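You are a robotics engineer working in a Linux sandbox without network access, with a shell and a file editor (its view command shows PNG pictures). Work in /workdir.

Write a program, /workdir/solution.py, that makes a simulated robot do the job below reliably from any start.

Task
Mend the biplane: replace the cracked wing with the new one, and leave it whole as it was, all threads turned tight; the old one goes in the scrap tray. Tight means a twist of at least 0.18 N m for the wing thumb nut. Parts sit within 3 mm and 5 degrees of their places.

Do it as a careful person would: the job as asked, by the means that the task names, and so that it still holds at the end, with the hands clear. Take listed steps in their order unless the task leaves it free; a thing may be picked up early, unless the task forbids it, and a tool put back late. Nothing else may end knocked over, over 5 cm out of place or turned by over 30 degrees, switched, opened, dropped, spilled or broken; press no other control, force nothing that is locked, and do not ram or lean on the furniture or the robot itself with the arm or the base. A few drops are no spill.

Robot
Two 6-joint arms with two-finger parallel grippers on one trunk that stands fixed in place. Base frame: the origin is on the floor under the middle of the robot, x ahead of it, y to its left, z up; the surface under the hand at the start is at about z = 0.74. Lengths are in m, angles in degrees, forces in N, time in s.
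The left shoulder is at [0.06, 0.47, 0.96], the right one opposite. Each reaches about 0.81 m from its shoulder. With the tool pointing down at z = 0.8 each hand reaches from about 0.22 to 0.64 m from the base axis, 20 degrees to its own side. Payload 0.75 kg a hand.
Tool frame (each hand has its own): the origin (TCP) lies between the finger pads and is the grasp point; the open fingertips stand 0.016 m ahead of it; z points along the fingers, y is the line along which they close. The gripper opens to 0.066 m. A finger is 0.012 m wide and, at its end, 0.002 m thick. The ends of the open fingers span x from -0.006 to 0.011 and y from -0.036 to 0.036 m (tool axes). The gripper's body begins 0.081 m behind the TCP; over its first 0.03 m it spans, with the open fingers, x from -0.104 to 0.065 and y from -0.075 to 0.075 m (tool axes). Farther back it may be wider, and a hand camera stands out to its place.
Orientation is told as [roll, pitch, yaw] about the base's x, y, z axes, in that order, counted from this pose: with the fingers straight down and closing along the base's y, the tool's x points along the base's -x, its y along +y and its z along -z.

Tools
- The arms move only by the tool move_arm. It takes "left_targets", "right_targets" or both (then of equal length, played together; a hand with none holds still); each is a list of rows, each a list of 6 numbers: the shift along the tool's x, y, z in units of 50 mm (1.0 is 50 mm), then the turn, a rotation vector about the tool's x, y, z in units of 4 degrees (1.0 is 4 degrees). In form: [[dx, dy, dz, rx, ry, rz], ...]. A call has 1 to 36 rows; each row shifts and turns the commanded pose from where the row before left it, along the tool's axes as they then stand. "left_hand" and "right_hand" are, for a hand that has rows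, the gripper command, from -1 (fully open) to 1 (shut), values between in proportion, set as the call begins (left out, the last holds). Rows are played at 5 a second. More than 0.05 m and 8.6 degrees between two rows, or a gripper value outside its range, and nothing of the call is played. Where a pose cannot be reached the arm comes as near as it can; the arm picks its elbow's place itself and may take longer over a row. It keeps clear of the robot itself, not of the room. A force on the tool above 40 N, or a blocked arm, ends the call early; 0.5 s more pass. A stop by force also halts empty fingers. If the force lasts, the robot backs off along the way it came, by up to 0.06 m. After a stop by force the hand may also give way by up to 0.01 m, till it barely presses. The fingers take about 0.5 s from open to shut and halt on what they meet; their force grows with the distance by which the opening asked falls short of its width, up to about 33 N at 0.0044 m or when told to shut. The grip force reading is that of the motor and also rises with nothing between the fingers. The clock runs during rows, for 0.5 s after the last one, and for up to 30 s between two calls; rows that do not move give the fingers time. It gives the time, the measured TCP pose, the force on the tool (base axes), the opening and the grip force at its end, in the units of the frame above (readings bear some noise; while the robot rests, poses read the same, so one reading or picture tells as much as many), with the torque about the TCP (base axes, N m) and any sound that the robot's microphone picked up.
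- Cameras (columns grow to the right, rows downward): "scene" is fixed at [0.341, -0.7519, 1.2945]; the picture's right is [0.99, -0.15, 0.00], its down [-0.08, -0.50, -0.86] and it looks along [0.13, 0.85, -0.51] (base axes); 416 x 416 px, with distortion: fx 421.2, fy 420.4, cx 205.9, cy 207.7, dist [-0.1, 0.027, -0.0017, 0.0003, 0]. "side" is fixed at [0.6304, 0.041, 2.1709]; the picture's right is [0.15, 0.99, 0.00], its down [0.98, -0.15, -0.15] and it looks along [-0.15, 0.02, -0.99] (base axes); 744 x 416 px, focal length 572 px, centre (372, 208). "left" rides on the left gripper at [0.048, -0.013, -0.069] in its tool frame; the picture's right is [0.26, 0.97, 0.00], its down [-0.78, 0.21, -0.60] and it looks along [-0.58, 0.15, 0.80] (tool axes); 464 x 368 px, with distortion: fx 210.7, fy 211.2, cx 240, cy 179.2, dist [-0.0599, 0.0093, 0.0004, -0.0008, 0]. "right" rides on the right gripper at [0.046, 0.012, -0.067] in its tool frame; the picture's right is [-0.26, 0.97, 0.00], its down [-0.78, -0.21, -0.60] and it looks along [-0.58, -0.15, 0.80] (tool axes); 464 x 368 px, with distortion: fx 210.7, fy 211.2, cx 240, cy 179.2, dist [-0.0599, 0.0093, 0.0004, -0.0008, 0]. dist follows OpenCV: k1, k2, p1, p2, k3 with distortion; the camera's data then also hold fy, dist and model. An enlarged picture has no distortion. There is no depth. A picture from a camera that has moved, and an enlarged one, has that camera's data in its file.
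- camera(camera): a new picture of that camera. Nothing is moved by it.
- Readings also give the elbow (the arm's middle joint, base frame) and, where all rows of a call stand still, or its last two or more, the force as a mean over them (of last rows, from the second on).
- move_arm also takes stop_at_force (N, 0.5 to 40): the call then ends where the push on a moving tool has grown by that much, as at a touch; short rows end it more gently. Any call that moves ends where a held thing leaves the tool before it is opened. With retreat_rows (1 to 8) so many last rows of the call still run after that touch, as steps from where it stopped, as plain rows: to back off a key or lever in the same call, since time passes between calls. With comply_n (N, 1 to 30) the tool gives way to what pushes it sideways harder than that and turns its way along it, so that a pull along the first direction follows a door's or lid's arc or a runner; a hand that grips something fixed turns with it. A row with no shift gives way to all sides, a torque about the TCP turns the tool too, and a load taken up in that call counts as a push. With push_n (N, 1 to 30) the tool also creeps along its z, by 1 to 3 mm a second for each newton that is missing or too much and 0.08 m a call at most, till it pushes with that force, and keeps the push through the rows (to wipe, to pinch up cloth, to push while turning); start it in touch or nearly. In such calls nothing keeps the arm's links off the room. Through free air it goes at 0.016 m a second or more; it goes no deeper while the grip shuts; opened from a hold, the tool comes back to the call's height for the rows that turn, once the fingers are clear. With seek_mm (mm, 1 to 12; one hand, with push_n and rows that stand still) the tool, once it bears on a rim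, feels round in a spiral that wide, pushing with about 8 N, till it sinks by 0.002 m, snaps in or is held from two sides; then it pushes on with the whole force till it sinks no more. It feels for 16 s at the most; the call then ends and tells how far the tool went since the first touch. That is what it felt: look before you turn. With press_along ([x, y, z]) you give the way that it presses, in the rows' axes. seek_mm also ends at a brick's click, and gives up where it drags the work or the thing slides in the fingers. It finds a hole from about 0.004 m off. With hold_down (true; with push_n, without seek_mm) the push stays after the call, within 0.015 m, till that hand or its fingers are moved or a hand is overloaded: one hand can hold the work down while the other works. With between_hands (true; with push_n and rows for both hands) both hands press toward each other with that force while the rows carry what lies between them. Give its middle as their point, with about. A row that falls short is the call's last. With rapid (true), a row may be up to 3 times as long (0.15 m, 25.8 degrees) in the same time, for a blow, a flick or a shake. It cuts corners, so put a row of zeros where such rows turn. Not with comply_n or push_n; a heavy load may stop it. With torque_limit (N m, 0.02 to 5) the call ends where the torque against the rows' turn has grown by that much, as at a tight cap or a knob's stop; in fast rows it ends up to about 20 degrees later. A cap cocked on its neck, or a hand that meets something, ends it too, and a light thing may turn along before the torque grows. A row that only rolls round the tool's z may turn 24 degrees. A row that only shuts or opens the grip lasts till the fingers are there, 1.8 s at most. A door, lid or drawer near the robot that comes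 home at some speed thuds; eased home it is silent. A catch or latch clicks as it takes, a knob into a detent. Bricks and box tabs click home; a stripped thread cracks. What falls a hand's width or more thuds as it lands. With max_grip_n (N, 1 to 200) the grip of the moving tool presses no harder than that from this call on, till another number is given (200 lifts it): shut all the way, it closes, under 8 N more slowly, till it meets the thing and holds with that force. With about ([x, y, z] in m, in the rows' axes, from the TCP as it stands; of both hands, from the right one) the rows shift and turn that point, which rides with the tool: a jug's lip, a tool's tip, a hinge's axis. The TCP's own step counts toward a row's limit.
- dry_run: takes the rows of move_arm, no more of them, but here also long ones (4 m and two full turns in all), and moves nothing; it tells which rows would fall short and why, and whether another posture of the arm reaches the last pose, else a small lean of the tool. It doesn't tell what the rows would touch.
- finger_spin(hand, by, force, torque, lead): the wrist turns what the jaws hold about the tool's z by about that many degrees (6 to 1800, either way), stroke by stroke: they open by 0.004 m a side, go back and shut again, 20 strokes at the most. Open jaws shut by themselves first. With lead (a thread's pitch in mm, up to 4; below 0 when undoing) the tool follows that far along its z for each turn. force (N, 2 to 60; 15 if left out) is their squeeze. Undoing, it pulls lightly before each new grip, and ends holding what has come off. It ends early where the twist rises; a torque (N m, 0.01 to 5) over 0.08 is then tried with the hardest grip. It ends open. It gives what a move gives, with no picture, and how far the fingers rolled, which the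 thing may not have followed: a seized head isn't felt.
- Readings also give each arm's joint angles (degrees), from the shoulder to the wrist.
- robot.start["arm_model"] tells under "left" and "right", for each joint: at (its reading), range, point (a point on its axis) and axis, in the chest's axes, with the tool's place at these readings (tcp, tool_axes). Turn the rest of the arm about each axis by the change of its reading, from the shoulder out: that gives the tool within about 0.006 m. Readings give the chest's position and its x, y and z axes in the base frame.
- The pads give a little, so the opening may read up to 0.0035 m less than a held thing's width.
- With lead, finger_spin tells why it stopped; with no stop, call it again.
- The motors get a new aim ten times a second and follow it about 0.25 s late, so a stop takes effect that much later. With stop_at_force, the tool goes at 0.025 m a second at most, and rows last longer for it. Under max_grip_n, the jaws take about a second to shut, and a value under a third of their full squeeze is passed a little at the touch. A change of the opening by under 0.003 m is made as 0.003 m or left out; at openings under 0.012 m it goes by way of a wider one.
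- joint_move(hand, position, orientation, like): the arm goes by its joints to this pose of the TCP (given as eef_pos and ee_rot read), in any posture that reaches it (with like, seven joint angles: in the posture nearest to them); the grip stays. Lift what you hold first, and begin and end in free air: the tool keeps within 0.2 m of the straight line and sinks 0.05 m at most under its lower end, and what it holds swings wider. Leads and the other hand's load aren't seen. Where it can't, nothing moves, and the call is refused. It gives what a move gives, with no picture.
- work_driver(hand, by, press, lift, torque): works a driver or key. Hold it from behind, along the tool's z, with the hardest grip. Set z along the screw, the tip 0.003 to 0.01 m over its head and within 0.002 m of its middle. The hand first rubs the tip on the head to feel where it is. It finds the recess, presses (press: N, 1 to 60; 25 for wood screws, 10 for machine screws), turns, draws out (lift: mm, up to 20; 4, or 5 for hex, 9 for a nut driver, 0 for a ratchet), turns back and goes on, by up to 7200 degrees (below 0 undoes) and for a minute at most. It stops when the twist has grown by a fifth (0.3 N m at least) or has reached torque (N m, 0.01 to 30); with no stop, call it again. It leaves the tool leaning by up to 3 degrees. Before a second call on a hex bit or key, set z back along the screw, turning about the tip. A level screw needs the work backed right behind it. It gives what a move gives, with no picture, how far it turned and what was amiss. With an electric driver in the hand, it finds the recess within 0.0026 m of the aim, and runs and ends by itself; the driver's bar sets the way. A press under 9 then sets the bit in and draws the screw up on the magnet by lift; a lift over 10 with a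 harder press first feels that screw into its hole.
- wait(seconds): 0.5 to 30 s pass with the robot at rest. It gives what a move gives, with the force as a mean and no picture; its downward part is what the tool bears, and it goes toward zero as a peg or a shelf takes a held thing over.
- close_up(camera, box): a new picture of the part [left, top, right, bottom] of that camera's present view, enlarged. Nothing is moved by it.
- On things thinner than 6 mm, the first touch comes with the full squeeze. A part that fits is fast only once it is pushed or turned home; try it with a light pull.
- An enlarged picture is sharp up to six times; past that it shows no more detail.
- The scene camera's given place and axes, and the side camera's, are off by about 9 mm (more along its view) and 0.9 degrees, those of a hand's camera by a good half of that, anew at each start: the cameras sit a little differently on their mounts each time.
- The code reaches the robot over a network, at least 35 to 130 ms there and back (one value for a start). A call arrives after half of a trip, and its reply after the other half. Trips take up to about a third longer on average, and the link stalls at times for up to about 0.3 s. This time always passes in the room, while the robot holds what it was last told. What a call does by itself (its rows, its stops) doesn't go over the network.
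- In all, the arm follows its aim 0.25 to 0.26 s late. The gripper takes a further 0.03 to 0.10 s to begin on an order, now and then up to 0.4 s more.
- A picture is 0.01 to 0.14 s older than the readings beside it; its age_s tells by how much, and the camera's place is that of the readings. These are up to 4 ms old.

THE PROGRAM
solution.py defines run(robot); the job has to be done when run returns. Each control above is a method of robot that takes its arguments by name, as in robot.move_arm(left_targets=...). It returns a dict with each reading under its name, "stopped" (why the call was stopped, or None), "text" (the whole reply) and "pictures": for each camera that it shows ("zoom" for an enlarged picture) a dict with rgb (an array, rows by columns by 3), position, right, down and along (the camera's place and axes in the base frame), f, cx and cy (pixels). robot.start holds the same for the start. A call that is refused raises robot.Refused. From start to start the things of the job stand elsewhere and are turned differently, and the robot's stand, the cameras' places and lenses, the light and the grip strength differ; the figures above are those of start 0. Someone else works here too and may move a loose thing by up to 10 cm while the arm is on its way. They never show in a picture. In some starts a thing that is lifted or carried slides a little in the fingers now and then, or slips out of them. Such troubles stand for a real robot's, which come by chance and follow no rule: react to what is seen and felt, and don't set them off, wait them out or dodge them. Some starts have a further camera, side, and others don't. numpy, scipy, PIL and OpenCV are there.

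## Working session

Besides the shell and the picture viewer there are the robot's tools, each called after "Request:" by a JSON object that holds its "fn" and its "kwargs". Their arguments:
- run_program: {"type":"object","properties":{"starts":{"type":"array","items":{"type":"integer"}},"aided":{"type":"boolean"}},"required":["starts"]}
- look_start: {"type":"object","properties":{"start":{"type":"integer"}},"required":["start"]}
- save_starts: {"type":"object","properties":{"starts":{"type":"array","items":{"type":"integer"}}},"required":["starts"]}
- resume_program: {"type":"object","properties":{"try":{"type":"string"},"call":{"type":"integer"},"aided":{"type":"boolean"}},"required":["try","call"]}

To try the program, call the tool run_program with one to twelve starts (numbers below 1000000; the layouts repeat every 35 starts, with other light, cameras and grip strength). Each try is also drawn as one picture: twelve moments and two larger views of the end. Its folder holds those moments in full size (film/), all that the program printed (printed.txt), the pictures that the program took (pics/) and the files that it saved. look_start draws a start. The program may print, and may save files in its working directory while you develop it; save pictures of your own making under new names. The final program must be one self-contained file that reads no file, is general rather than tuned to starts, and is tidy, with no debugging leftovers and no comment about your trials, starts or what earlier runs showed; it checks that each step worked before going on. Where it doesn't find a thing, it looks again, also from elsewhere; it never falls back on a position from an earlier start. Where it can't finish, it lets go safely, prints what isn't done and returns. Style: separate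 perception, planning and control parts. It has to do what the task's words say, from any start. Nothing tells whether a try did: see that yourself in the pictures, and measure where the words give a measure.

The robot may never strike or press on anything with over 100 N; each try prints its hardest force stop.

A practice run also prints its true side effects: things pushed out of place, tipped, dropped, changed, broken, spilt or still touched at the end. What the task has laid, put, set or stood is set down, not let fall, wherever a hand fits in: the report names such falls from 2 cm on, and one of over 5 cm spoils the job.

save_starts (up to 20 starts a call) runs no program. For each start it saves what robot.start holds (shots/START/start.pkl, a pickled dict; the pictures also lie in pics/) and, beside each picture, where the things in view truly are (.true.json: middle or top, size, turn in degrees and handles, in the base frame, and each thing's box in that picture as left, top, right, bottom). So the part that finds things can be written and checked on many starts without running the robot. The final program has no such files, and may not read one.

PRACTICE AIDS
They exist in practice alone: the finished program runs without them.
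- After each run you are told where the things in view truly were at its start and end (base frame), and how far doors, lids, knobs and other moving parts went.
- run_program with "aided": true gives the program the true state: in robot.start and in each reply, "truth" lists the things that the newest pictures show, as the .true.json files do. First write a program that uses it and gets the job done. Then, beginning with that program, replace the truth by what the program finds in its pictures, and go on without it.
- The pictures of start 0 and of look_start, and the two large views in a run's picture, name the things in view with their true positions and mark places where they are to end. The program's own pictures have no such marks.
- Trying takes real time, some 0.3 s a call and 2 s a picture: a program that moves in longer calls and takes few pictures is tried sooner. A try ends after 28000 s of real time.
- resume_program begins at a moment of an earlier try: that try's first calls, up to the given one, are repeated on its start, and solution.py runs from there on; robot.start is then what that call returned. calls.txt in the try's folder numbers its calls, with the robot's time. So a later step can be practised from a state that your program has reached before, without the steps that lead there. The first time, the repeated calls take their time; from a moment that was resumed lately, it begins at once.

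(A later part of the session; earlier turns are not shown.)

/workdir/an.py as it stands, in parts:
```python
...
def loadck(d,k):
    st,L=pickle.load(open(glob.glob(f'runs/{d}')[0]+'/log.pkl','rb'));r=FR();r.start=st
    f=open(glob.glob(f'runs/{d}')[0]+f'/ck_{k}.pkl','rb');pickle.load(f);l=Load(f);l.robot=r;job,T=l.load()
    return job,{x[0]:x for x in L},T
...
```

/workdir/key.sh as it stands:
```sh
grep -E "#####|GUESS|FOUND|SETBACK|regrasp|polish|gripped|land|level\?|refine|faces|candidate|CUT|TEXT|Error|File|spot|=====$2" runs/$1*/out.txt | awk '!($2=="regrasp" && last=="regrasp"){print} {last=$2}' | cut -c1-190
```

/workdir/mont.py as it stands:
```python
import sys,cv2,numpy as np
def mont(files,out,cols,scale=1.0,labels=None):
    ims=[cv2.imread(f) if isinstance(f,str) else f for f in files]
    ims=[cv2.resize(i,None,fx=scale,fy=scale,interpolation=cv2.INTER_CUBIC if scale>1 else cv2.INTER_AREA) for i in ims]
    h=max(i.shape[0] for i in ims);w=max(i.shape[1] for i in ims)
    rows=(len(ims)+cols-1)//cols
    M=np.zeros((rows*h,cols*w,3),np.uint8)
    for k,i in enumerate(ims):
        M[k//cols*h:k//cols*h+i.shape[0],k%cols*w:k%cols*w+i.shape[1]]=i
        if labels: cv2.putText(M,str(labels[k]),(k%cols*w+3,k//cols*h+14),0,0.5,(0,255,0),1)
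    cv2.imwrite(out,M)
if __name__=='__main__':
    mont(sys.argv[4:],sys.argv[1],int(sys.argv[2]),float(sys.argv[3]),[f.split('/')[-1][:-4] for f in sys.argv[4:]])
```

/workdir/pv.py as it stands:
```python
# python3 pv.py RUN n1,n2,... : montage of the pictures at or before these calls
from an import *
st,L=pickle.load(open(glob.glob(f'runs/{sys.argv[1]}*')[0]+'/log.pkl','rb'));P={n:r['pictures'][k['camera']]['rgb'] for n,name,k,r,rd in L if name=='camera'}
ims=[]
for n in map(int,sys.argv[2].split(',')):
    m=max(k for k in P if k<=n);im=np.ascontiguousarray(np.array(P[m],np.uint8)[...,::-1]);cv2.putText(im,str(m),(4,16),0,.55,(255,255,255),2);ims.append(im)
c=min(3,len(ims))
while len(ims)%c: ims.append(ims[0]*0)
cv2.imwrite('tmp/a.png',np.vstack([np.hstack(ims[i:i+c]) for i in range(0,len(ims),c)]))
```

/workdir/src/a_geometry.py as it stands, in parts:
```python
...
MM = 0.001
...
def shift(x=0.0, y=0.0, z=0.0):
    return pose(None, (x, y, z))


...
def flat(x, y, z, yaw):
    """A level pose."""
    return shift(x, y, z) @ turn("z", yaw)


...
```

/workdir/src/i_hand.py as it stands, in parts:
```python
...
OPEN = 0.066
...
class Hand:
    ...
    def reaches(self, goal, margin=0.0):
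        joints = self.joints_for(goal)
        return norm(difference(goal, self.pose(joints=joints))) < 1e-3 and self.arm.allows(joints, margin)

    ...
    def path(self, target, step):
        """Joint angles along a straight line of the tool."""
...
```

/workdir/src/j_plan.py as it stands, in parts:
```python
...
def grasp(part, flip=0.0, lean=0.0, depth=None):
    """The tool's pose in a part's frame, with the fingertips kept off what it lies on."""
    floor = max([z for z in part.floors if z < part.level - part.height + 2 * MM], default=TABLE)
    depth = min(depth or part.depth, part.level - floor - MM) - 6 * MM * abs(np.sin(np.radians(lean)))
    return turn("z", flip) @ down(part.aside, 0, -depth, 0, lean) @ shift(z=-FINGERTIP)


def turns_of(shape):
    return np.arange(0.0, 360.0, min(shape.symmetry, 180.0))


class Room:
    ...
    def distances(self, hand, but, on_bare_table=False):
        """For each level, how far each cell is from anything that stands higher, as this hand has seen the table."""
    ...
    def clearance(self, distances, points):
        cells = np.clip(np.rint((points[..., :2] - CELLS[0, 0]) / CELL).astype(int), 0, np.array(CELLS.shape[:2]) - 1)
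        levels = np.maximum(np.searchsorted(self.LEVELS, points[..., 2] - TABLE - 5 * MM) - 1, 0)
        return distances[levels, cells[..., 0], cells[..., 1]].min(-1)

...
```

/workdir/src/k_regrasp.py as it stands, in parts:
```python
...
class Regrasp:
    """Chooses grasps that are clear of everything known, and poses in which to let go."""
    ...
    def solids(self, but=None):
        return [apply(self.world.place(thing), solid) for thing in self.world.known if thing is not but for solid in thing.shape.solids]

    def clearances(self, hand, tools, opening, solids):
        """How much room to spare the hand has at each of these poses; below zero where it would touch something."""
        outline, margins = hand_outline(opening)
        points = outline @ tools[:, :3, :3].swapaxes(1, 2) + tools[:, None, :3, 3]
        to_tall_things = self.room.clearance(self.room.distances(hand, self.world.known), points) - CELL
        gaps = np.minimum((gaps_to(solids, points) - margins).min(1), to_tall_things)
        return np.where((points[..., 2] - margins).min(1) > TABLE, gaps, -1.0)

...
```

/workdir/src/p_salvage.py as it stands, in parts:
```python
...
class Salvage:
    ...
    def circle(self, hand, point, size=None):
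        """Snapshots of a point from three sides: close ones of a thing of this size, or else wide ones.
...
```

```bash
cd /workdir; for s in 89 93 94 95 97; do echo == $s; sh key.sh 045_start$s | grep -v '=====\|spot' | cut -c1-170; done; grep -c JAM runs/045*/out.txt
```

```text
== 89
0 ##### PLAN {'step': 3, 'k': 2, 'u': 0.04342828486028605}
146 ##### DROP upper wing [389.11  59.51 905.36]
146 SETBACK the upper wing slipped out of the fingers [389.11  59.51 905.36]
153 refine upper wing [1.07 0.89 0.57 1.   0.84] [ 60.1  101.45  92.29  58.39  99.21]
153 GUESS upper wing centre [389.  63. 824.] yaw 9 tilt 0 match 0.7 truth [[0.392, 0.059, 0.825], -170.0, 3]
153 refine upper wing [0.84 0.49 0.74 1.   0.79] [ 2.96 47.55 56.    1.34 -2.88]
153 GUESS upper wing centre [437.  19. 789.] yaw -143 tilt 48 match 0.44 truth [[0.392, 0.059, 0.825], -170.0, 3]
160 candidate [407.4   35.33 815.23] 0.52
160 candidate [394.66  11.46 763.28] 0.71
166 refine upper wing [0.93 0.69 0.6  1.   0.78] [ 60.32 102.44  95.13  55.62  93.1 ]
166 GUESS upper wing centre [389.  57. 824.] yaw -169 tilt 11 match 0.67 truth [[0.392, 0.059, 0.825], -170.0, 3]
166 refine upper wing [0.24 1.08 0.57 0.75 0.65] [ -0.61 103.43  34.72   2.38   2.41]
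166 GUESS upper wing centre [389.  60. 867.] yaw -170 tilt 180 match 0.55 truth [[0.392, 0.059, 0.825], -170.0, 3]
166 candidate [356.91  19.63 808.73] 0.35
172 refine upper wing [1.01 0.86 0.65 1.   0.75] [ 61.13 105.22  93.73  56.49  96.95]
172 GUESS upper wing centre [390.  57. 825.] yaw -169 tilt 0 match 0.7 truth [[0.392, 0.059, 0.825], -170.0, 3]
172 refine upper wing [0.53 0.52 0.78 1.   0.8 ] [30.63 65.01 49.64 16.73 16.54]
172 GUESS upper wing centre [401. 125. 800.] yaw -8 tilt 72 match 0.56 truth [[0.392, 0.059, 0.825], -170.0, 3]
181 candidate [401.84   6.81 808.4 ] 0.07
181 candidate [421.75 -10.24 759.48] 0.03
189 candidate [394.84  85.61 809.32] 0.45
189 candidate [438.97 113.67 771.13] 0.36
195 refine upper wing [1.03 0.91 0.46 1.   0.88] [ 60.96 105.25  63.67  61.38 103.43]
195 GUESS upper wing centre [387.  62. 825.] yaw 10 tilt 0 match 0.65 truth [[0.392, 0.059, 0.825], -170.0, 3]
195 refine upper wing [0.79 1.08 0.72 0.59 0.53] [ 53.81 104.12  65.18  36.08  33.8 ]
195 GUESS upper wing centre [412.  62. 868.] yaw 10 tilt 180 match 0.47 truth [[0.392, 0.059, 0.825], -170.0, 3]
195 level? upper wing 3 [387.61  57.24 848.92] 848.9 2.6 on stud True
195 FOUND upper wing [388.6   57.96 846.  ] -170 0 truth [[0.392, 0.059, 0.825], -170.0, 3, [0.798, 0.853]]
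423 SETBACK the upper wing may not sit on its seat [389.48  59.74 846.  ]
430 refine upper wing [1.03 0.88 0.52 1.   0.83] [ 58.42 100.    92.09  56.55  99.59]
430 GUESS upper wing centre [389.  63. 822.] yaw 11 tilt 0 match 0.7 truth [[0.394, 0.06, 0.822], -168.0, 0]
430 refine upper wing [0.73 0.56 0.65 1.   0.77] [ 2.92 53.93 55.34 -1.79  0.57]
430 GUESS upper wing centre [439.  20. 790.] yaw -141 tilt 46 match 0.43 truth [[0.394, 0.06, 0.822], -168.0, 0]
437 candidate [426.89  67.14 838.71] 0.27
443 refine upper wing [1.08 0.94 0.45 1.   0.87] [ 57.28 100.03  98.67  56.87  98.53]
443 GUESS upper wing centre [390.  62. 821.] yaw 11 tilt 0 match 0.61 truth [[0.394, 0.06, 0.822], -168.0, 0]
443 refine upper wing [0.85 1.08 0.65 0.69 0.59] [ 58.18 100.71  56.81  22.42  24.1 ]
443 GUESS upper wing centre [418.  69. 865.] yaw -169 tilt 180 match 0.36 truth [[0.394, 0.06, 0.822], -168.0, 0]
443 candidate [409.84  29.45 803.56] 0.53
452 candidate [393.84  26.73 782.83] 0.17
452 candidate [405.63 -24.48 811.02] 0.07
460 candidate [428.77  93.02 792.76] 0.25
460 level? upper wing 3 [394.53  63.59 850.29] 845.7 0.8 on stud True
460 FOUND upper wing [391.14  60.33 846.  ] -167 0 truth [[0.394, 0.06, 0.822], -168.0, 0, [0.798, 0.846]]
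561 CUT stopped in row 5 (left hand): the torque grew by the amount asked; the commanded pose is now the measured one
== 93
0 ##### PLAN {'step': 3, 'k': 3, 'u': 0.01756129419984165}
132 ##### DROP upper wing [405.03  91.66 926.79]
132 SETBACK the upper wing slipped out of the fingers [405.03  91.66 926.79]
138 refine upper wing [0.99 0.83 0.62 1.   0.9 ] [ 61.45 110.2   75.48  56.83  95.98]
138 GUESS upper wing centre [403.  50. 825.] yaw -179 tilt 4 match 0.67 truth [[0.404, 0.053, 0.825], -179.0, 3]
138 refine upper wing [0.9  0.74 0.95 1.   0.93] [30.64 59.88 55.44 -1.93  0.59]
138 GUESS upper wing centre [436. -13. 785.] yaw -158 tilt 48 match 0.48 truth [[0.404, 0.053, 0.825], -179.0, 3]
145 candidate [408.82   1.7  780.39] 0.66
151 refine upper wing [1.07 0.83 0.58 1.   0.82] [ 59.26 101.58  94.82  56.34  94.97]
151 GUESS upper wing centre [407.  49. 823.] yaw -179 tilt 0 match 0.67 truth [[0.404, 0.053, 0.825], -179.0, 3]
151 refine upper wing [0.21 0.14 0.64 1.   0.84] [ 1.88 63.7  47.13 -0.02 -1.25]
151 GUESS upper wing centre [459. 128. 794.] yaw 164 tilt 86 match 0.76 truth [[0.404, 0.053, 0.825], -179.0, 3]
151 candidate [405.87  31.83 831.19] 0.39
158 refine upper wing [1.04 0.86 0.59 1.   0.8 ] [ 59.7  102.05  94.69  58.4   99.38]
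158 GUESS upper wing centre [406.  48. 824.] yaw -180 tilt 0 match 0.67 truth [[0.404, 0.053, 0.825], -179.0, 3]
158 refine upper wing [0.69 0.64 0.95 1.   0.69] [27.23 92.   53.14  1.18 19.37]
158 GUESS upper wing centre [399.   6. 780.] yaw -8 tilt 37 match 0.44 truth [[0.404, 0.053, 0.825], -179.0, 3]
167 candidate [403.64  30.6  818.29] 0.15
167 candidate [389.79 -28.35 785.1 ] 0.02
167 candidate [416.96 -58.12 749.19] 0.07
175 candidate [524.04 104.25 758.55] 0.26
175 candidate [443.08  82.86 802.42] 0.25
176 regrasp 843 1 -30.3 width 0.006 at [-20.  -5.  -3.] lean 18
180 polish [ 0.3  -0.69 -2.31 -2.82  2.26 -0.21] 0.71 gap 4.8
183 polish [ 4.12  2.88 -3.06 -0.47  1.9   3.61] 0.69 gap 4.2
186 SETBACK the fingers did not close on the upper wing
197 refine upper wing [1.03 0.87 0.55 1.   0.89] [ 60.65 102.65  68.01  54.27  94.05]
197 GUESS upper wing centre [405.  52. 825.] yaw -179 tilt 0 match 0.53 truth [[0.404, 0.053, 0.825], -179.0, 3]
197 refine upper wing [ 0.35 -0.03  0.93  1.    0.82] [45.51 51.97 -2.82  0.04 -0.19]
197 GUESS upper wing centre [433. 120. 775.] yaw -7 tilt 68 match 0.94 truth [[0.404, 0.053, 0.825], -179.0, 3]
198 regrasp 599 1 -32.6 width 0.006 at [ 62.     1.48 -41.74] lean 11
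203 polish [ 0.01 -0.   -0.09 -0.02  0.05  0.12] 0.65 gap 42.7
206 polish [ 2.49 -0.02 -3.04  1.21  1.56  3.44] 0.44 gap 4.3
209 SETBACK the fingers did not close on the upper wing
218 refine upper wing [0.95 0.85 0.63 1.   0.88] [ 62.52 106.68  79.33  60.69 101.77]
218 GUESS upper wing centre [410.  48. 826.] yaw 179 tilt 1 match 0.71 truth [[0.404, 0.053, 0.825], -179.0, 3]
218 refine upper wing [0.8  0.45 0.91 1.   0.86] [23.02  2.95 65.13  2.22  2.17]
218 GUESS upper wing centre [425. -31. 788.] yaw 12 tilt 83 match 0.71 truth [[0.404, 0.053, 0.825], -179.0, 3]
225 candidate [400.69  -6.11 769.06] 0.57
231 refine upper wing [1.01 0.66 0.41 1.   0.79] [ 60.34 112.59  62.44  59.07 100.52]
231 GUESS upper wing centre [407.  48. 824.] yaw -180 tilt 0 match 0.67 truth [[0.404, 0.053, 0.825], -179.0, 3]
231 refine upper wing [0.26 0.26 0.86 1.   0.84] [46.67 66.51 57.47 10.23 10.51]
231 GUESS upper wing centre [418. 126. 798.] yaw 169 tilt 90 match 0.76 truth [[0.404, 0.053, 0.825], -179.0, 3]
231 candidate [398.5   36.19 842.21] 0.39
238 refine upper wing [1.08 0.88 0.57 1.   0.81] [ 60.69 102.12  58.59  59.08  99.59]
238 GUESS upper wing centre [407.  48. 825.] yaw -180 tilt 0 match 0.65 truth [[0.404, 0.053, 0.825], -179.0, 3]
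238 refine upper wing [0.86 0.73 0.86 0.9  1.  ] [ 2.65  2.7  35.37 -2.58 -2.57]
238 GUESS upper wing centre [434. -20. 772.] yaw 6 tilt 65 match 0.55 truth [[0.404, 0.053, 0.825], -179.0, 3]
247 candidate [401.83  42.79 848.13] 0.19
247 candidate [409.95 -14.98 793.64] 0.02
255 candidate [514.73 111.07 758.57] 0.3
262 refine upper wing [1.08 0.88 0.41 0.69 0.74] [ 58.91 102.81  78.37  63.97  95.81]
262 GUESS upper wing centre [409.  47. 823.] yaw -179 tilt 0 match 0.44 truth [[0.404, 0.053, 0.825], -179.0, 3]
262 refine upper wing [0.6  0.9  1.08 0.9  0.9 ] [-2.1   0.97 -2.99 -1.57  2.28]
262 GUESS upper wing centre [368. -56. 759.] yaw -178 tilt 77 match 0.41 truth [[0.404, 0.053, 0.825], -179.0, 3]
262 candidate [473.82  92.84 788.07] 0.28
270 refine upper wing [0.79 0.68 0.59 1.   0.88] [55.98 97.92 62.64 54.68 93.72]
270 GUESS upper wing centre [407.  48. 822.] yaw -1 tilt 4 match 0.62 truth [[0.404, 0.053, 0.825], -179.0, 3]
270 refine upper wing [0.69 0.56 1.08 0.99 0.8 ] [39.42 81.38 55.04 42.45 42.51]
270 GUESS upper wing centre [424.  -2. 814.] yaw -180 tilt 77 match 0.46 truth [[0.404, 0.053, 0.825], -179.0, 3]
270 candidate [421.19  85.04 794.79] 0.28
271 regrasp 985 1 -33.5 width 0.006 at [ 62.    -1.48 -41.74] lean 23
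277 polish [0. 0. 0. 0. 0. 0.] 0.76 gap 1.0
280 polish [-0.02  0.   -0.    0.01  0.08  0.05] 0.53 gap 1.0
288 SETBACK the fingers did not close on the upper wing
297 refine upper wing [0.96 0.87 0.7  1.   0.91] [ 62.27 104.88  72.66  60.03 101.32]
297 GUESS upper wing centre [410.  47. 826.] yaw 180 tilt 4 match 0.69 truth [[0.404, 0.053, 0.825], -179.0, 3]
297 refine upper wing [0.76 0.69 0.86 1.   0.85] [31.26 72.14 64.08  0.6   1.75]
297 GUESS upper wing centre [443. -19. 781.] yaw -166 tilt 54 match 0.52 truth [[0.404, 0.053, 0.825], -179.0, 3]
304 candidate [398.76  -7.22 769.01] 0.59
310 refine upper wing [0.97 0.77 0.56 1.   0.82] [ 62.12 104.17  95.7   59.83 100.46]
310 GUESS upper wing centre [408.  52. 826.] yaw 0 tilt 4 match 0.71 truth [[0.404, 0.053, 0.825], -179.0, 3]
310 refine upper wing [0.29 0.18 0.77 1.   0.87] [-2.71 61.51 67.22 13.91 14.71]
310 GUESS upper wing centre [410. 124. 801.] yaw 169 tilt 90 match 0.77 truth [[0.404, 0.053, 0.825], -179.0, 3]
310 candidate [405.4   19.38 824.63] 0.57
316 refine upper wing [1.08 0.86 0.45 1.   0.84] [ 59.55 101.4   71.21  58.17 100.1 ]
316 GUESS upper wing centre [407.  47. 824.] yaw -180 tilt 0 match 0.69 truth [[0.404, 0.053, 0.825], -179.0, 3]
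316 refine upper wing [0.5  0.63 0.83 1.   0.61] [15.66 63.39 54.8  -0.84 17.  ]
316 GUESS upper wing centre [429.  26. 791.] yaw 24 tilt 26 match 0.47 truth [[0.404, 0.053, 0.825], -179.0, 3]
325 candidate [446.61  35.19 808.72] 0.17
325 candidate [422.74  43.46 861.47] 0.19
325 candidate [455.16  10.58 761.77] 0.25
333 candidate [518.06 103.14 762.61] 0.28
340 refine upper wing [ 0.67  1.06  1.08  1.   -0.  ] [ -2.74   0.79  -1.92  -1.95 -18.73]
340 GUESS upper wing centre [362. -53. 759.] yaw -179 tilt 77 match 0.48 truth [[0.404, 0.053, 0.825], -179.0, 3]
340 refine upper wing [1.08 0.87 0.49 0.8  0.67] [ 61.36 103.14  98.82  65.77  96.39]
340 GUESS upper wing centre [406.  46. 825.] yaw -180 tilt 0 match 0.44 truth [[0.404, 0.053, 0.825], -179.0, 3]
340 candidate [444.05  80.53 799.4 ] 0.26
341 regrasp 1044 1 -28.7 width 0.006 at [-62.    -2.07 -43.  ] lean 33
348 polish [0. 0. 0. 0. 0. 0.] 0.49 gap 42.7
351 polish [ 2.08  3.28 -4.06 -3.76  0.25 -1.13] 0.32 gap 42.7
358 SETBACK the fingers did not close on the upper wing
361 SETBACK the upper wing cannot be set upright [0. 0. 0.]
367 refine upper wing [1.02 0.78 0.64 1.   0.86] [ 61.65 111.19  68.63  56.64  96.53]
367 GUESS upper wing centre [407.  53. 826.] yaw 1 tilt 0 match 0.66 truth [[0.404, 0.053, 0.825], -179.0, 3]
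367 refine upper wing [0.81 0.66 0.83 1.   0.89] [22.32 62.33 31.48 -0.95  2.46]
367 GUESS upper wing centre [439. -28. 775.] yaw 10 tilt 51 match 0.5 truth [[0.404, 0.053, 0.825], -179.0, 3]
374 candidate [406.43  37.28 837.13] 0.44
380 refine upper wing [1.05 0.85 0.57 1.   0.79] [ 59.55 101.68  98.78  57.68  99.2 ]
380 GUESS upper wing centre [408.  48. 824.] yaw -179 tilt 0 match 0.66 truth [[0.404, 0.053, 0.825], -179.0, 3]
380 refine upper wing [0.77 0.93 0.88 0.97 1.  ] [23.39  2.89  0.03 -2.87 -2.61]
380 GUESS upper wing centre [426. -35. 760.] yaw 0 tilt 72 match 0.5 truth [[0.404, 0.053, 0.825], -179.0, 3]
380 candidate [408.61   0.61 780.17] 0.74
386 refine upper wing [1.03 0.79 0.47 1.   0.82] [ 59.98 102.33  79.23  59.28 100.35]
386 GUESS upper wing centre [408.  47. 824.] yaw -179 tilt 0 match 0.67 truth [[0.404, 0.053, 0.825], -179.0, 3]
386 refine upper wing [0.81 0.56 0.79 1.   0.81] [-2.87 51.76 49.05 -2.93 -2.94]
386 GUESS upper wing centre [450.   8. 792.] yaw 19 tilt 55 match 0.47 truth [[0.404, 0.053, 0.825], -179.0, 3]
395 candidate [461.15  19.31 777.55] 0.29
401 refine upper wing [1.07 0.87 0.49 1.   0.81] [ 60.91 103.67  74.52  57.67  97.7 ]
401 GUESS upper wing centre [408.  47. 825.] yaw -180 tilt 0 match 0.61 truth [[0.404, 0.053, 0.825], -179.0, 3]
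401 refine upper wing [0.72 0.63 0.83 1.   0.91] [11.9  -2.49 30.52 -1.92 -2.12]
401 GUESS upper wing centre [426. -38. 765.] yaw 1 tilt 83 match 0.57 truth [[0.404, 0.053, 0.825], -179.0, 3]
401 candidate [387.33  18.44 821.25] 0.21
401 candidate [410.74   4.86 753.23] 0.03
411 candidate [439.91  77.25 801.67] 0.27
411 candidate [482.3  102.42 776.38] 0.26
411 candidate [545.7  113.27 744.23] 0.28
418 refine upper wing [1.08 0.71 0.17 0.79 0.76] [ 60.56 106.17  71.    51.65  85.21]
418 GUESS upper wing centre [410.  53. 825.] yaw 2 tilt 0 match 0.35 truth [[0.404, 0.053, 0.825], -179.0, 3]
418 refine upper wing [ 0.88  1.08  1.05  0.98 -0.04] [ -2.2    0.73  -1.23  -1.44 -27.24]
418 GUESS upper wing centre [407. -44. 764.] yaw -173 tilt 180 match 0.25 truth [[0.404, 0.053, 0.825], -179.0, 3]
418 level? upper wing 3 [404.36  47.76 848.88] 848.9 3.1 on stud True
418 FOUND upper wing [406.98  49.42 846.  ] -179 0 truth [[0.404, 0.053, 0.825], -179.0, 3, [0.797, 0.854]]
720 CUT stopped in row 24 (left hand): the torque grew by the amount asked; the commanded pose is now the measured one
== 94
0 ##### PLAN {'step': 5, 'k': 6, 'u': 0.9260659863931954}
212 TEXT heard: thud, thud
212 ##### DROP cracked wing [ 359.74   -5.48 1054.32]
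212 SETBACK the cracked wing slipped out of the fingers [ 359.74   -5.48 1054.32]
218 refine cracked wing [0.38 0.46 0.98 1.  ] [35.02 36.41 -2.87 -2.87]
218 GUESS cracked wing centre [345.  26. 804.] yaw -171 tilt 90 match 0.91 truth [[0.338, 0.026, 0.801], -170.0, 90]
219 regrasp 837 1 -38.6 width 0.006 at [-17.26  -5.48  -3.  ] lean 6
223 polish [ 0.06  0.32 -0.26 -0.04  0.18  0.38] 0.88 gap 13.1
226 polish [-0.27  0.09 -1.46 -1.98  0.84 -0.65] 0.82 gap 13.2
233 gripped 0.0053 [0.94 0.03 2.69 0.2  0.17 0.14]
236 landing 134 up [-0.04 -0.72 -0.69] cost 50 lean 46
239 landed [-0.22  0.87  2.55  0.03 -0.31  0.45] [1.4, -0.6, 1.6]
253 refine cracked wing [1.08 0.28 0.98 0.98] [-2.19 -1.95 -2.61 -1.21]
253 GUESS cracked wing centre [471. 582. 743.] yaw -179 tilt 0 match 0.83 truth [[0.458, 0.586, 0.743], -179.0, 0]
253 level? cracked wing 3 [469.01 585.38 745.66] 745.7 0.9 on stud False
254 regrasp 6 1 -3.0 width 0.046 at [80.   0.  -4.5] lean 0
258 polish [ 1.16  0.22  0.    0.    0.   -0.06] 0.73 gap 30.4
261 polish [ 0.29  0.55  0.    0.    0.   -0.26] 0.66 gap 29.6
263 gripped 0.0449 [-0.45  0.08 -0.86 -0.03  0.04 -0.03]
265 landing 0 up [0. 0. 1.] cost 0 lean 0
268 landed [-1.19 -0.13 -0.2  -0.24  0.35 -0.04] [-0.1, 0.4, 3.0]
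282 refine cracked wing [1.07 0.28 1.   0.98] [-2.91 -2.39 -2.13 -1.74]
282 GUESS cracked wing centre [530. 549. 743.] yaw -30 tilt 0 match 0.85 truth [[0.519, 0.549, 0.743], -30.0, 0]
282 level? cracked wing 3 [532.66 547.25 746.9 ] 746.9 0.9 on stud False
283 regrasp 16 1 4.8 width 0.046 at [28.   0.  -4.5] lean 0
287 polish [-1.29  0.05  0.    0.    0.   -0.09] 0.83 gap 12.0
290 polish [0.01 0.   0.   0.   0.   0.11] 0.05 gap 12.0
302 refine cracked wing [1.03 0.29 0.99 1.  ] [-2.62 -2.94 -2.81 -2.77]
302 GUESS cracked wing centre [599. 579. 743.] yaw 149 tilt 0 match 0.8 truth [[0.586, 0.584, 0.743], -31.0, 0]
309 candidate [600.3  581.46 742.42] 0.85
318 refine cracked wing [1.06 0.23 1.   0.99] [-2.55 -0.82 -2.37 -2.69]
318 GUESS cracked wing centre [599. 577. 743.] yaw 148 tilt 0 match 0.83 truth [[0.586, 0.584, 0.743], -31.0, 0]
318 level? cracked wing 3 [598.6  579.57 746.53] 746.5 1.3 on stud False
318 SETBACK the cracked wing lies where the hands cannot get at it
328 refine cracked wing [1.08 0.28 0.9  0.9 ] [-3.    0.62 -2.46 -2.57]
328 GUESS cracked wing centre [611. 578. 743.] yaw 148 tilt 0 match 0.68 truth [[0.586, 0.584, 0.743], -31.0, 0]
335 candidate [599.93 574.74 744.19] 0.83
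343 candidate [592.02 568.7  748.41] 0.62
351 candidate [370.9  -60.67 836.1 ] 0.0
351 candidate [291.14 -41.45 841.95] 0.0
351 candidate [378.4  -72.54 779.68] 0.0
351 level? cracked wing 2 [599.2  576.42 745.01] 743.0 1.6 on stud False
351 SETBACK the cracked wing lies where the hands cannot get at it
360 refine cracked wing [1.08 0.23 0.99 1.  ] [ 0.48 -1.67 -2.57 -2.54]
360 GUESS cracked wing centre [601. 578. 743.] yaw -32 tilt 0 match 0.85 truth [[0.586, 0.584, 0.743], -31.0, 0]
360 level? cracked wing 3 [599.05 575.84 745.52] 745.5 1.2 on stud False
360 SETBACK the cracked wing lies where the hands cannot get at it
370 refine cracked wing [1.05 0.23 1.   0.99] [ 1.81 -2.92 -1.58 -2.65]
370 GUESS cracked wing centre [602. 578. 743.] yaw -32 tilt 0 match 0.87 truth [[0.586, 0.584, 0.743], -31.0, 0]
370 level? cracked wing 3 [598.93 576.46 745.64] 746.4 1.1 on stud False
370 SETBACK the cracked wing lies where the hands cannot get at it
370 SETBACK the cracked wing cannot be set upright [0. 0. 0.]
377 refine cracked wing [1.03 0.08 1.   1.  ] [-2.31  0.   -1.29 -1.29]
377 GUESS cracked wing centre [597. 569. 743.] yaw -32 tilt 0 match 0.29 truth [[0.586, 0.584, 0.743], -31.0, 0]
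377 refine cracked wing [0.67 0.54 0.99 1.  ] [ 1.43 -2.11  2.9   2.88]
377 GUESS cracked wing centre [544. 528. 760.] yaw -74 tilt 13 match 0.21 truth [[0.586, 0.584, 0.743], -31.0, 0]
384 candidate [588.   545.65 763.22] 0.32
393 refine cracked wing [1.05 0.26 0.99 1.  ] [-1.54 -2.73 -2.8  -2.64]
393 GUESS cracked wing centre [595. 579. 743.] yaw 148 tilt 0 match 0.81 truth [[0.586, 0.584, 0.743], -31.0, 0]
393 level? cracked wing 3 [598.73 579.3  746.36] 746.4 0.6 on stud False
393 SETBACK the cracked wing lies where the hands cannot get at it
403 refine cracked wing [1.03 0.23 0.97 1.  ] [-2.16 -2.71 -1.84 -1.72]
403 GUESS cracked wing centre [599. 576. 743.] yaw 148 tilt 0 match 0.83 truth [[0.586, 0.584, 0.743], -31.0, 0]
403 level? cracked wing 3 [597.92 578.69 745.6 ] 745.6 1.5 on stud False
403 SETBACK the cracked wing lies where the hands cannot get at it
  File "solution.py", line 2487, in restore
  File "solution.py", line 2472, in turn_up
  File "solution.py", line 2779, in run
  File "solution.py", line 2805, in experiment
  File "solution.py", line 2702, in run
  File "solution.py", line 2678, in attempt
  File "solution.py", line 2658, in recover
  File "solution.py", line 2490, in restore
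    trace("SETBACK", trouble)  #DEV
  File "solution.py", line 2718, in trace
    if COUNT[0]>CAP[0] or CAP[0]<99 and len(LOG)>850: CAP[0]=99;raise RuntimeError('practice cap')
RuntimeError: practice cap
== 95
0 ##### PLAN {'step': 4, 'k': 1, 'u': 0.01709062085549684}
33 SETBACK the biplane is nowhere to be seen [0. 0. 0.]
188 ##### DROP cabin [421.48 173.31 879.88]
188 SETBACK the cabin slipped out of the fingers [421.48 173.31 879.88]
199 refine cabin [1.06 0.94 0.79 0.94 1.   0.92] [62.51 65.69 69.   57.75 61.5  62.88]
199 GUESS cabin centre [420. 173. 821.] yaw 177 tilt 0 match 0.91 truth [[0.42, 0.171, 0.822], 178.0, 0]
199 level? cabin 3 [420.06 173.78 837.14] 838.1 0.3 on stud True
199 FOUND cabin [420.35 172.76 840.  ] 179 0 truth [[0.42, 0.171, 0.822], 178.0, 0, [0.804, 0.84]]
451 CUT stopped in row 32 (left hand): the torque grew by the amount asked; the commanded pose is now the measured one
== 97
0 ##### PLAN {'step': 5, 'k': 6, 'u': 0.07191832707756673}
196 TEXT heard: thud
196 ##### DROP cracked wing [ 388.5    55.27 1014.71]
196 SETBACK the cracked wing slipped out of the fingers [ 388.5    55.27 1014.71]
204 refine cracked wing [1.01 0.34 0.99 1.  ] [76.32 67.92 75.31 75.33]
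204 GUESS cracked wing centre [386.  81. 819.] yaw -146 tilt 0 match 0.77 truth [[0.382, 0.081, 0.823], -146.0, 179]
211 candidate [384.08  79.69 821.76] 0.78
219 candidate [389.85  79.25 791.91] 0.64
227 candidate [397.89  96.8  774.41] 0.39
235 refine cracked wing [1.01 0.41 1.   0.99] [77.3  61.83 75.78 75.77]
235 GUESS cracked wing centre [388.  82. 820.] yaw -146 tilt 0 match 0.78 truth [[0.382, 0.081, 0.823], -146.0, 179]
235 candidate [385.01  78.21 822.11] 0.39
235 candidate [440.73 127.14 745.3 ] 0.33
244 refine cracked wing [1.08 0.34 0.99 1.  ] [77.65 68.25 78.57 78.54]
244 GUESS cracked wing centre [387.  82. 821.] yaw -146 tilt 0 match 0.74 truth [[0.382, 0.081, 0.823], -146.0, 179]
244 level? cracked wing 3 [384.82  81.6  827.14] 826.6 1.0 on stud False
245 regrasp 266 1 -3.0 width 0.046 at [80.   0.  -4.5] lean 0
249 polish [-1.94 -0.32  0.91  0.    0.   -0.43] 0.67 gap 42.7
252 polish [ 2.29 -2.08  1.19  0.    0.    0.33] 0.62 gap 42.7
255 gripped 0.0449 [-0.03  1.51 -0.66  0.11  0.06 -0.12]
257 landing 0 up [-0. -0.  1.] cost 0 lean 0
260 landed [ 0.53  0.89  1.79  0.22 -0.08  0.35] [-3.9, -3.7, 8.8]
273 refine cracked wing [1.06 0.27 1.   1.  ] [ 0.61 -3.    0.5   0.62]
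273 GUESS cracked wing centre [320. 499. 743.] yaw -88 tilt 0 match 0.79 truth [[0.316, 0.502, 0.743], 91.0, 180]
280 candidate [317.47 501.79 745.39] 0.77
288 candidate [318.18 499.44 745.37] 0.62
296 level? cracked wing 3 [318.83 503.79 751.18] 747.5 1.6 on stud False
296 FOUND cracked wing [318.83 503.79 746.  ] 91 0 truth [[0.316, 0.502, 0.743], 91.0, 180, [0.74, 0.746]]
563 CUT stopped in row 3 (left hand): the torque grew by the amount asked; the commanded pose is now the measured one
runs/045_start88/out.txt:0
runs/045_start89/out.txt:0
runs/045_start90/out.txt:0
runs/045_start91/out.txt:0
runs/045_start92/out.txt:0
runs/045_start93/out.txt:0
runs/045_start94/out.txt:0
runs/045_start95/out.txt:0
runs/045_start96/out.txt:0
runs/045_start97/out.txt:0
```

```bash
cd /workdir; cat > tmp/r3.py <<'E'
import sys,time; sys.path.insert(0,'.')
from an import *
job,L,Tr=loadck('045_start94','g253')
k=job.kit;part=k.old_wing
R=Regrasp(job.room)
for p in (flat(.469,.585,.746,-179),flat(.5986,.579,.746,148)):
  for hand in job.hands[:1]:
    tools=np.array([p@grasp(part,f) for f in turns_of(part.shape)]);part.level=.746
    tools=np.array([p@grasp(part,f) for f in turns_of(part.shape)])
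    print(R.clearances(hand,shift(z=2*MM)@tools,OPEN,R.solids(but=part)),[hand.reaches(shift(z=.03)@t,margin=3.) for t in tools])
    d=job.room.distances(hand,job.world.known)
    print('tall dist',job.room.clearance(d,p[None,:3,3]+[0,0,.1]))
ims=[]
for hand in job.hands:
    im=cv2.cvtColor((np.clip(job.room.heights[hand],0,.25)*1000).astype(np.uint8),cv2.COLOR_GRAY2BGR);im[job.room.heights[hand]==.03]=(90,60,60)
    for x,y in((.469,.585),(.5986,.579)): cv2.circle(im,(int((y+.8)/.004),int((x-.1)/.004)),2,(0,0,255),-1)
    ims.append(cv2.resize(im,None,fx=2,fy=2,interpolation=0))
cv2.imwrite('tmp/b.png',np.vstack(ims))
E
python3 tmp/r3.py; grep -n camera runs/045_start94/calls.txt | head -12; python3 pv.py 045_start94 13,15,17,19,252,317; python3 - <<'E'
import cv2,numpy as np
a=cv2.imread('/workdir/tmp/a.png');b=cv2.imread('/workdir/tmp/b.png');b=cv2.resize(b,(int(b.shape[1]*a.shape[0]/b.shape[0]),a.shape[0]));cv2.imwrite('/workdir/tmp/a.png',np.hstack([a,b]))
E
```

```text
[-0.004 -0.004] [True, True]
tall dist 0.06793799
[-0.004 -0.004] [True, True]
tall dist 0.06793799
5:5 8.5 s camera
7:7 10.4 s camera
9:9 14.2 s camera
11:11 16.3 s camera
13:13 20.2 s camera
15:15 22.4 s camera
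17:17 26.1 s camera
19:19 28.3 s camera
21:21 35.4 s camera
24:24 45.4 s camera
28:28 61.0 s camera
32:32 75.5 s camera
```

View /workdir/tmp/a.png

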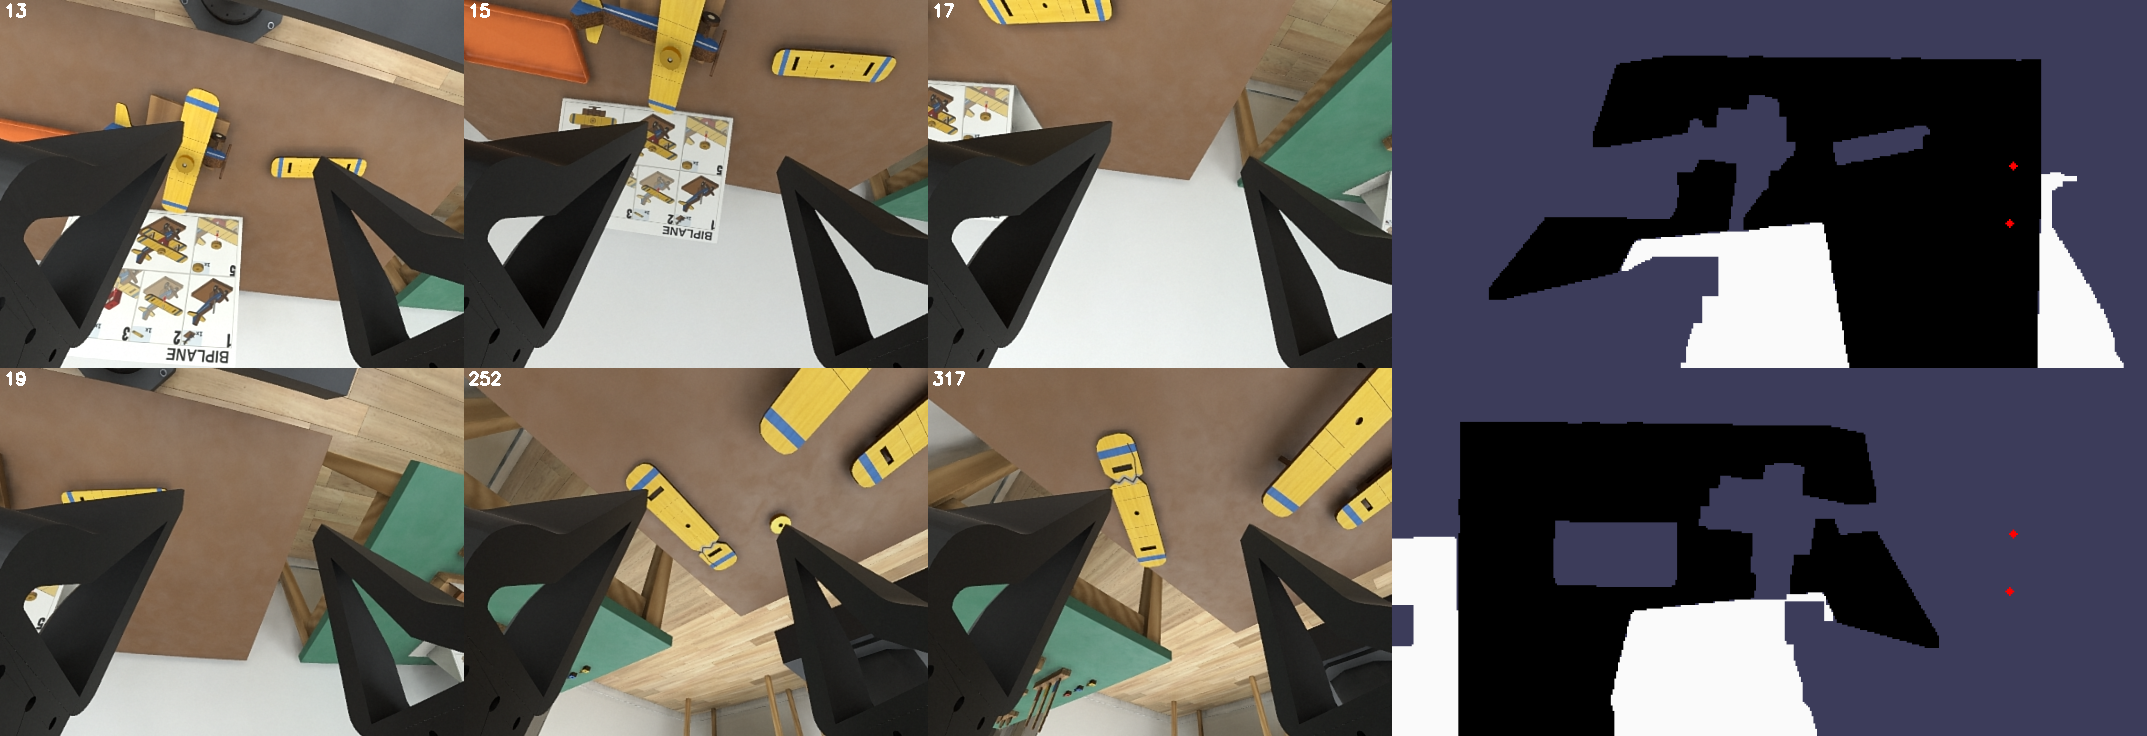

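```bash
cd /workdir; ls shots | tr '\n' ' '; python3 - <<'E'
import cv2,glob,numpy as np
ims=[]
for d in sorted(glob.glob('/workdir/shots/*'),key=lambda s:int(s.split('/')[-1])):
    f=glob.glob(d+'/pics/*scene.png')
    if f:
        im=cv2.resize(cv2.imread(f[0]),(230,230));cv2.putText(im,d.split('/')[-1],(3,16),0,.6,(0,0,255),2);ims.append(im)
ims=ims[:40]
while len(ims)%8: ims.append(ims[0]*0)
cv2.imwrite('/workdir/tmp/a.png',np.vstack([np.hstack(ims[i:i+8]) for i in range(0,len(ims),8)]))
E
```

```text
0 1 10 11 12 13 14 15 16 17 18 19 2 20 21 22 23 24 25 26 27 28 29 3 30 31 32 33 34 4 5 6 7 8 9 
```

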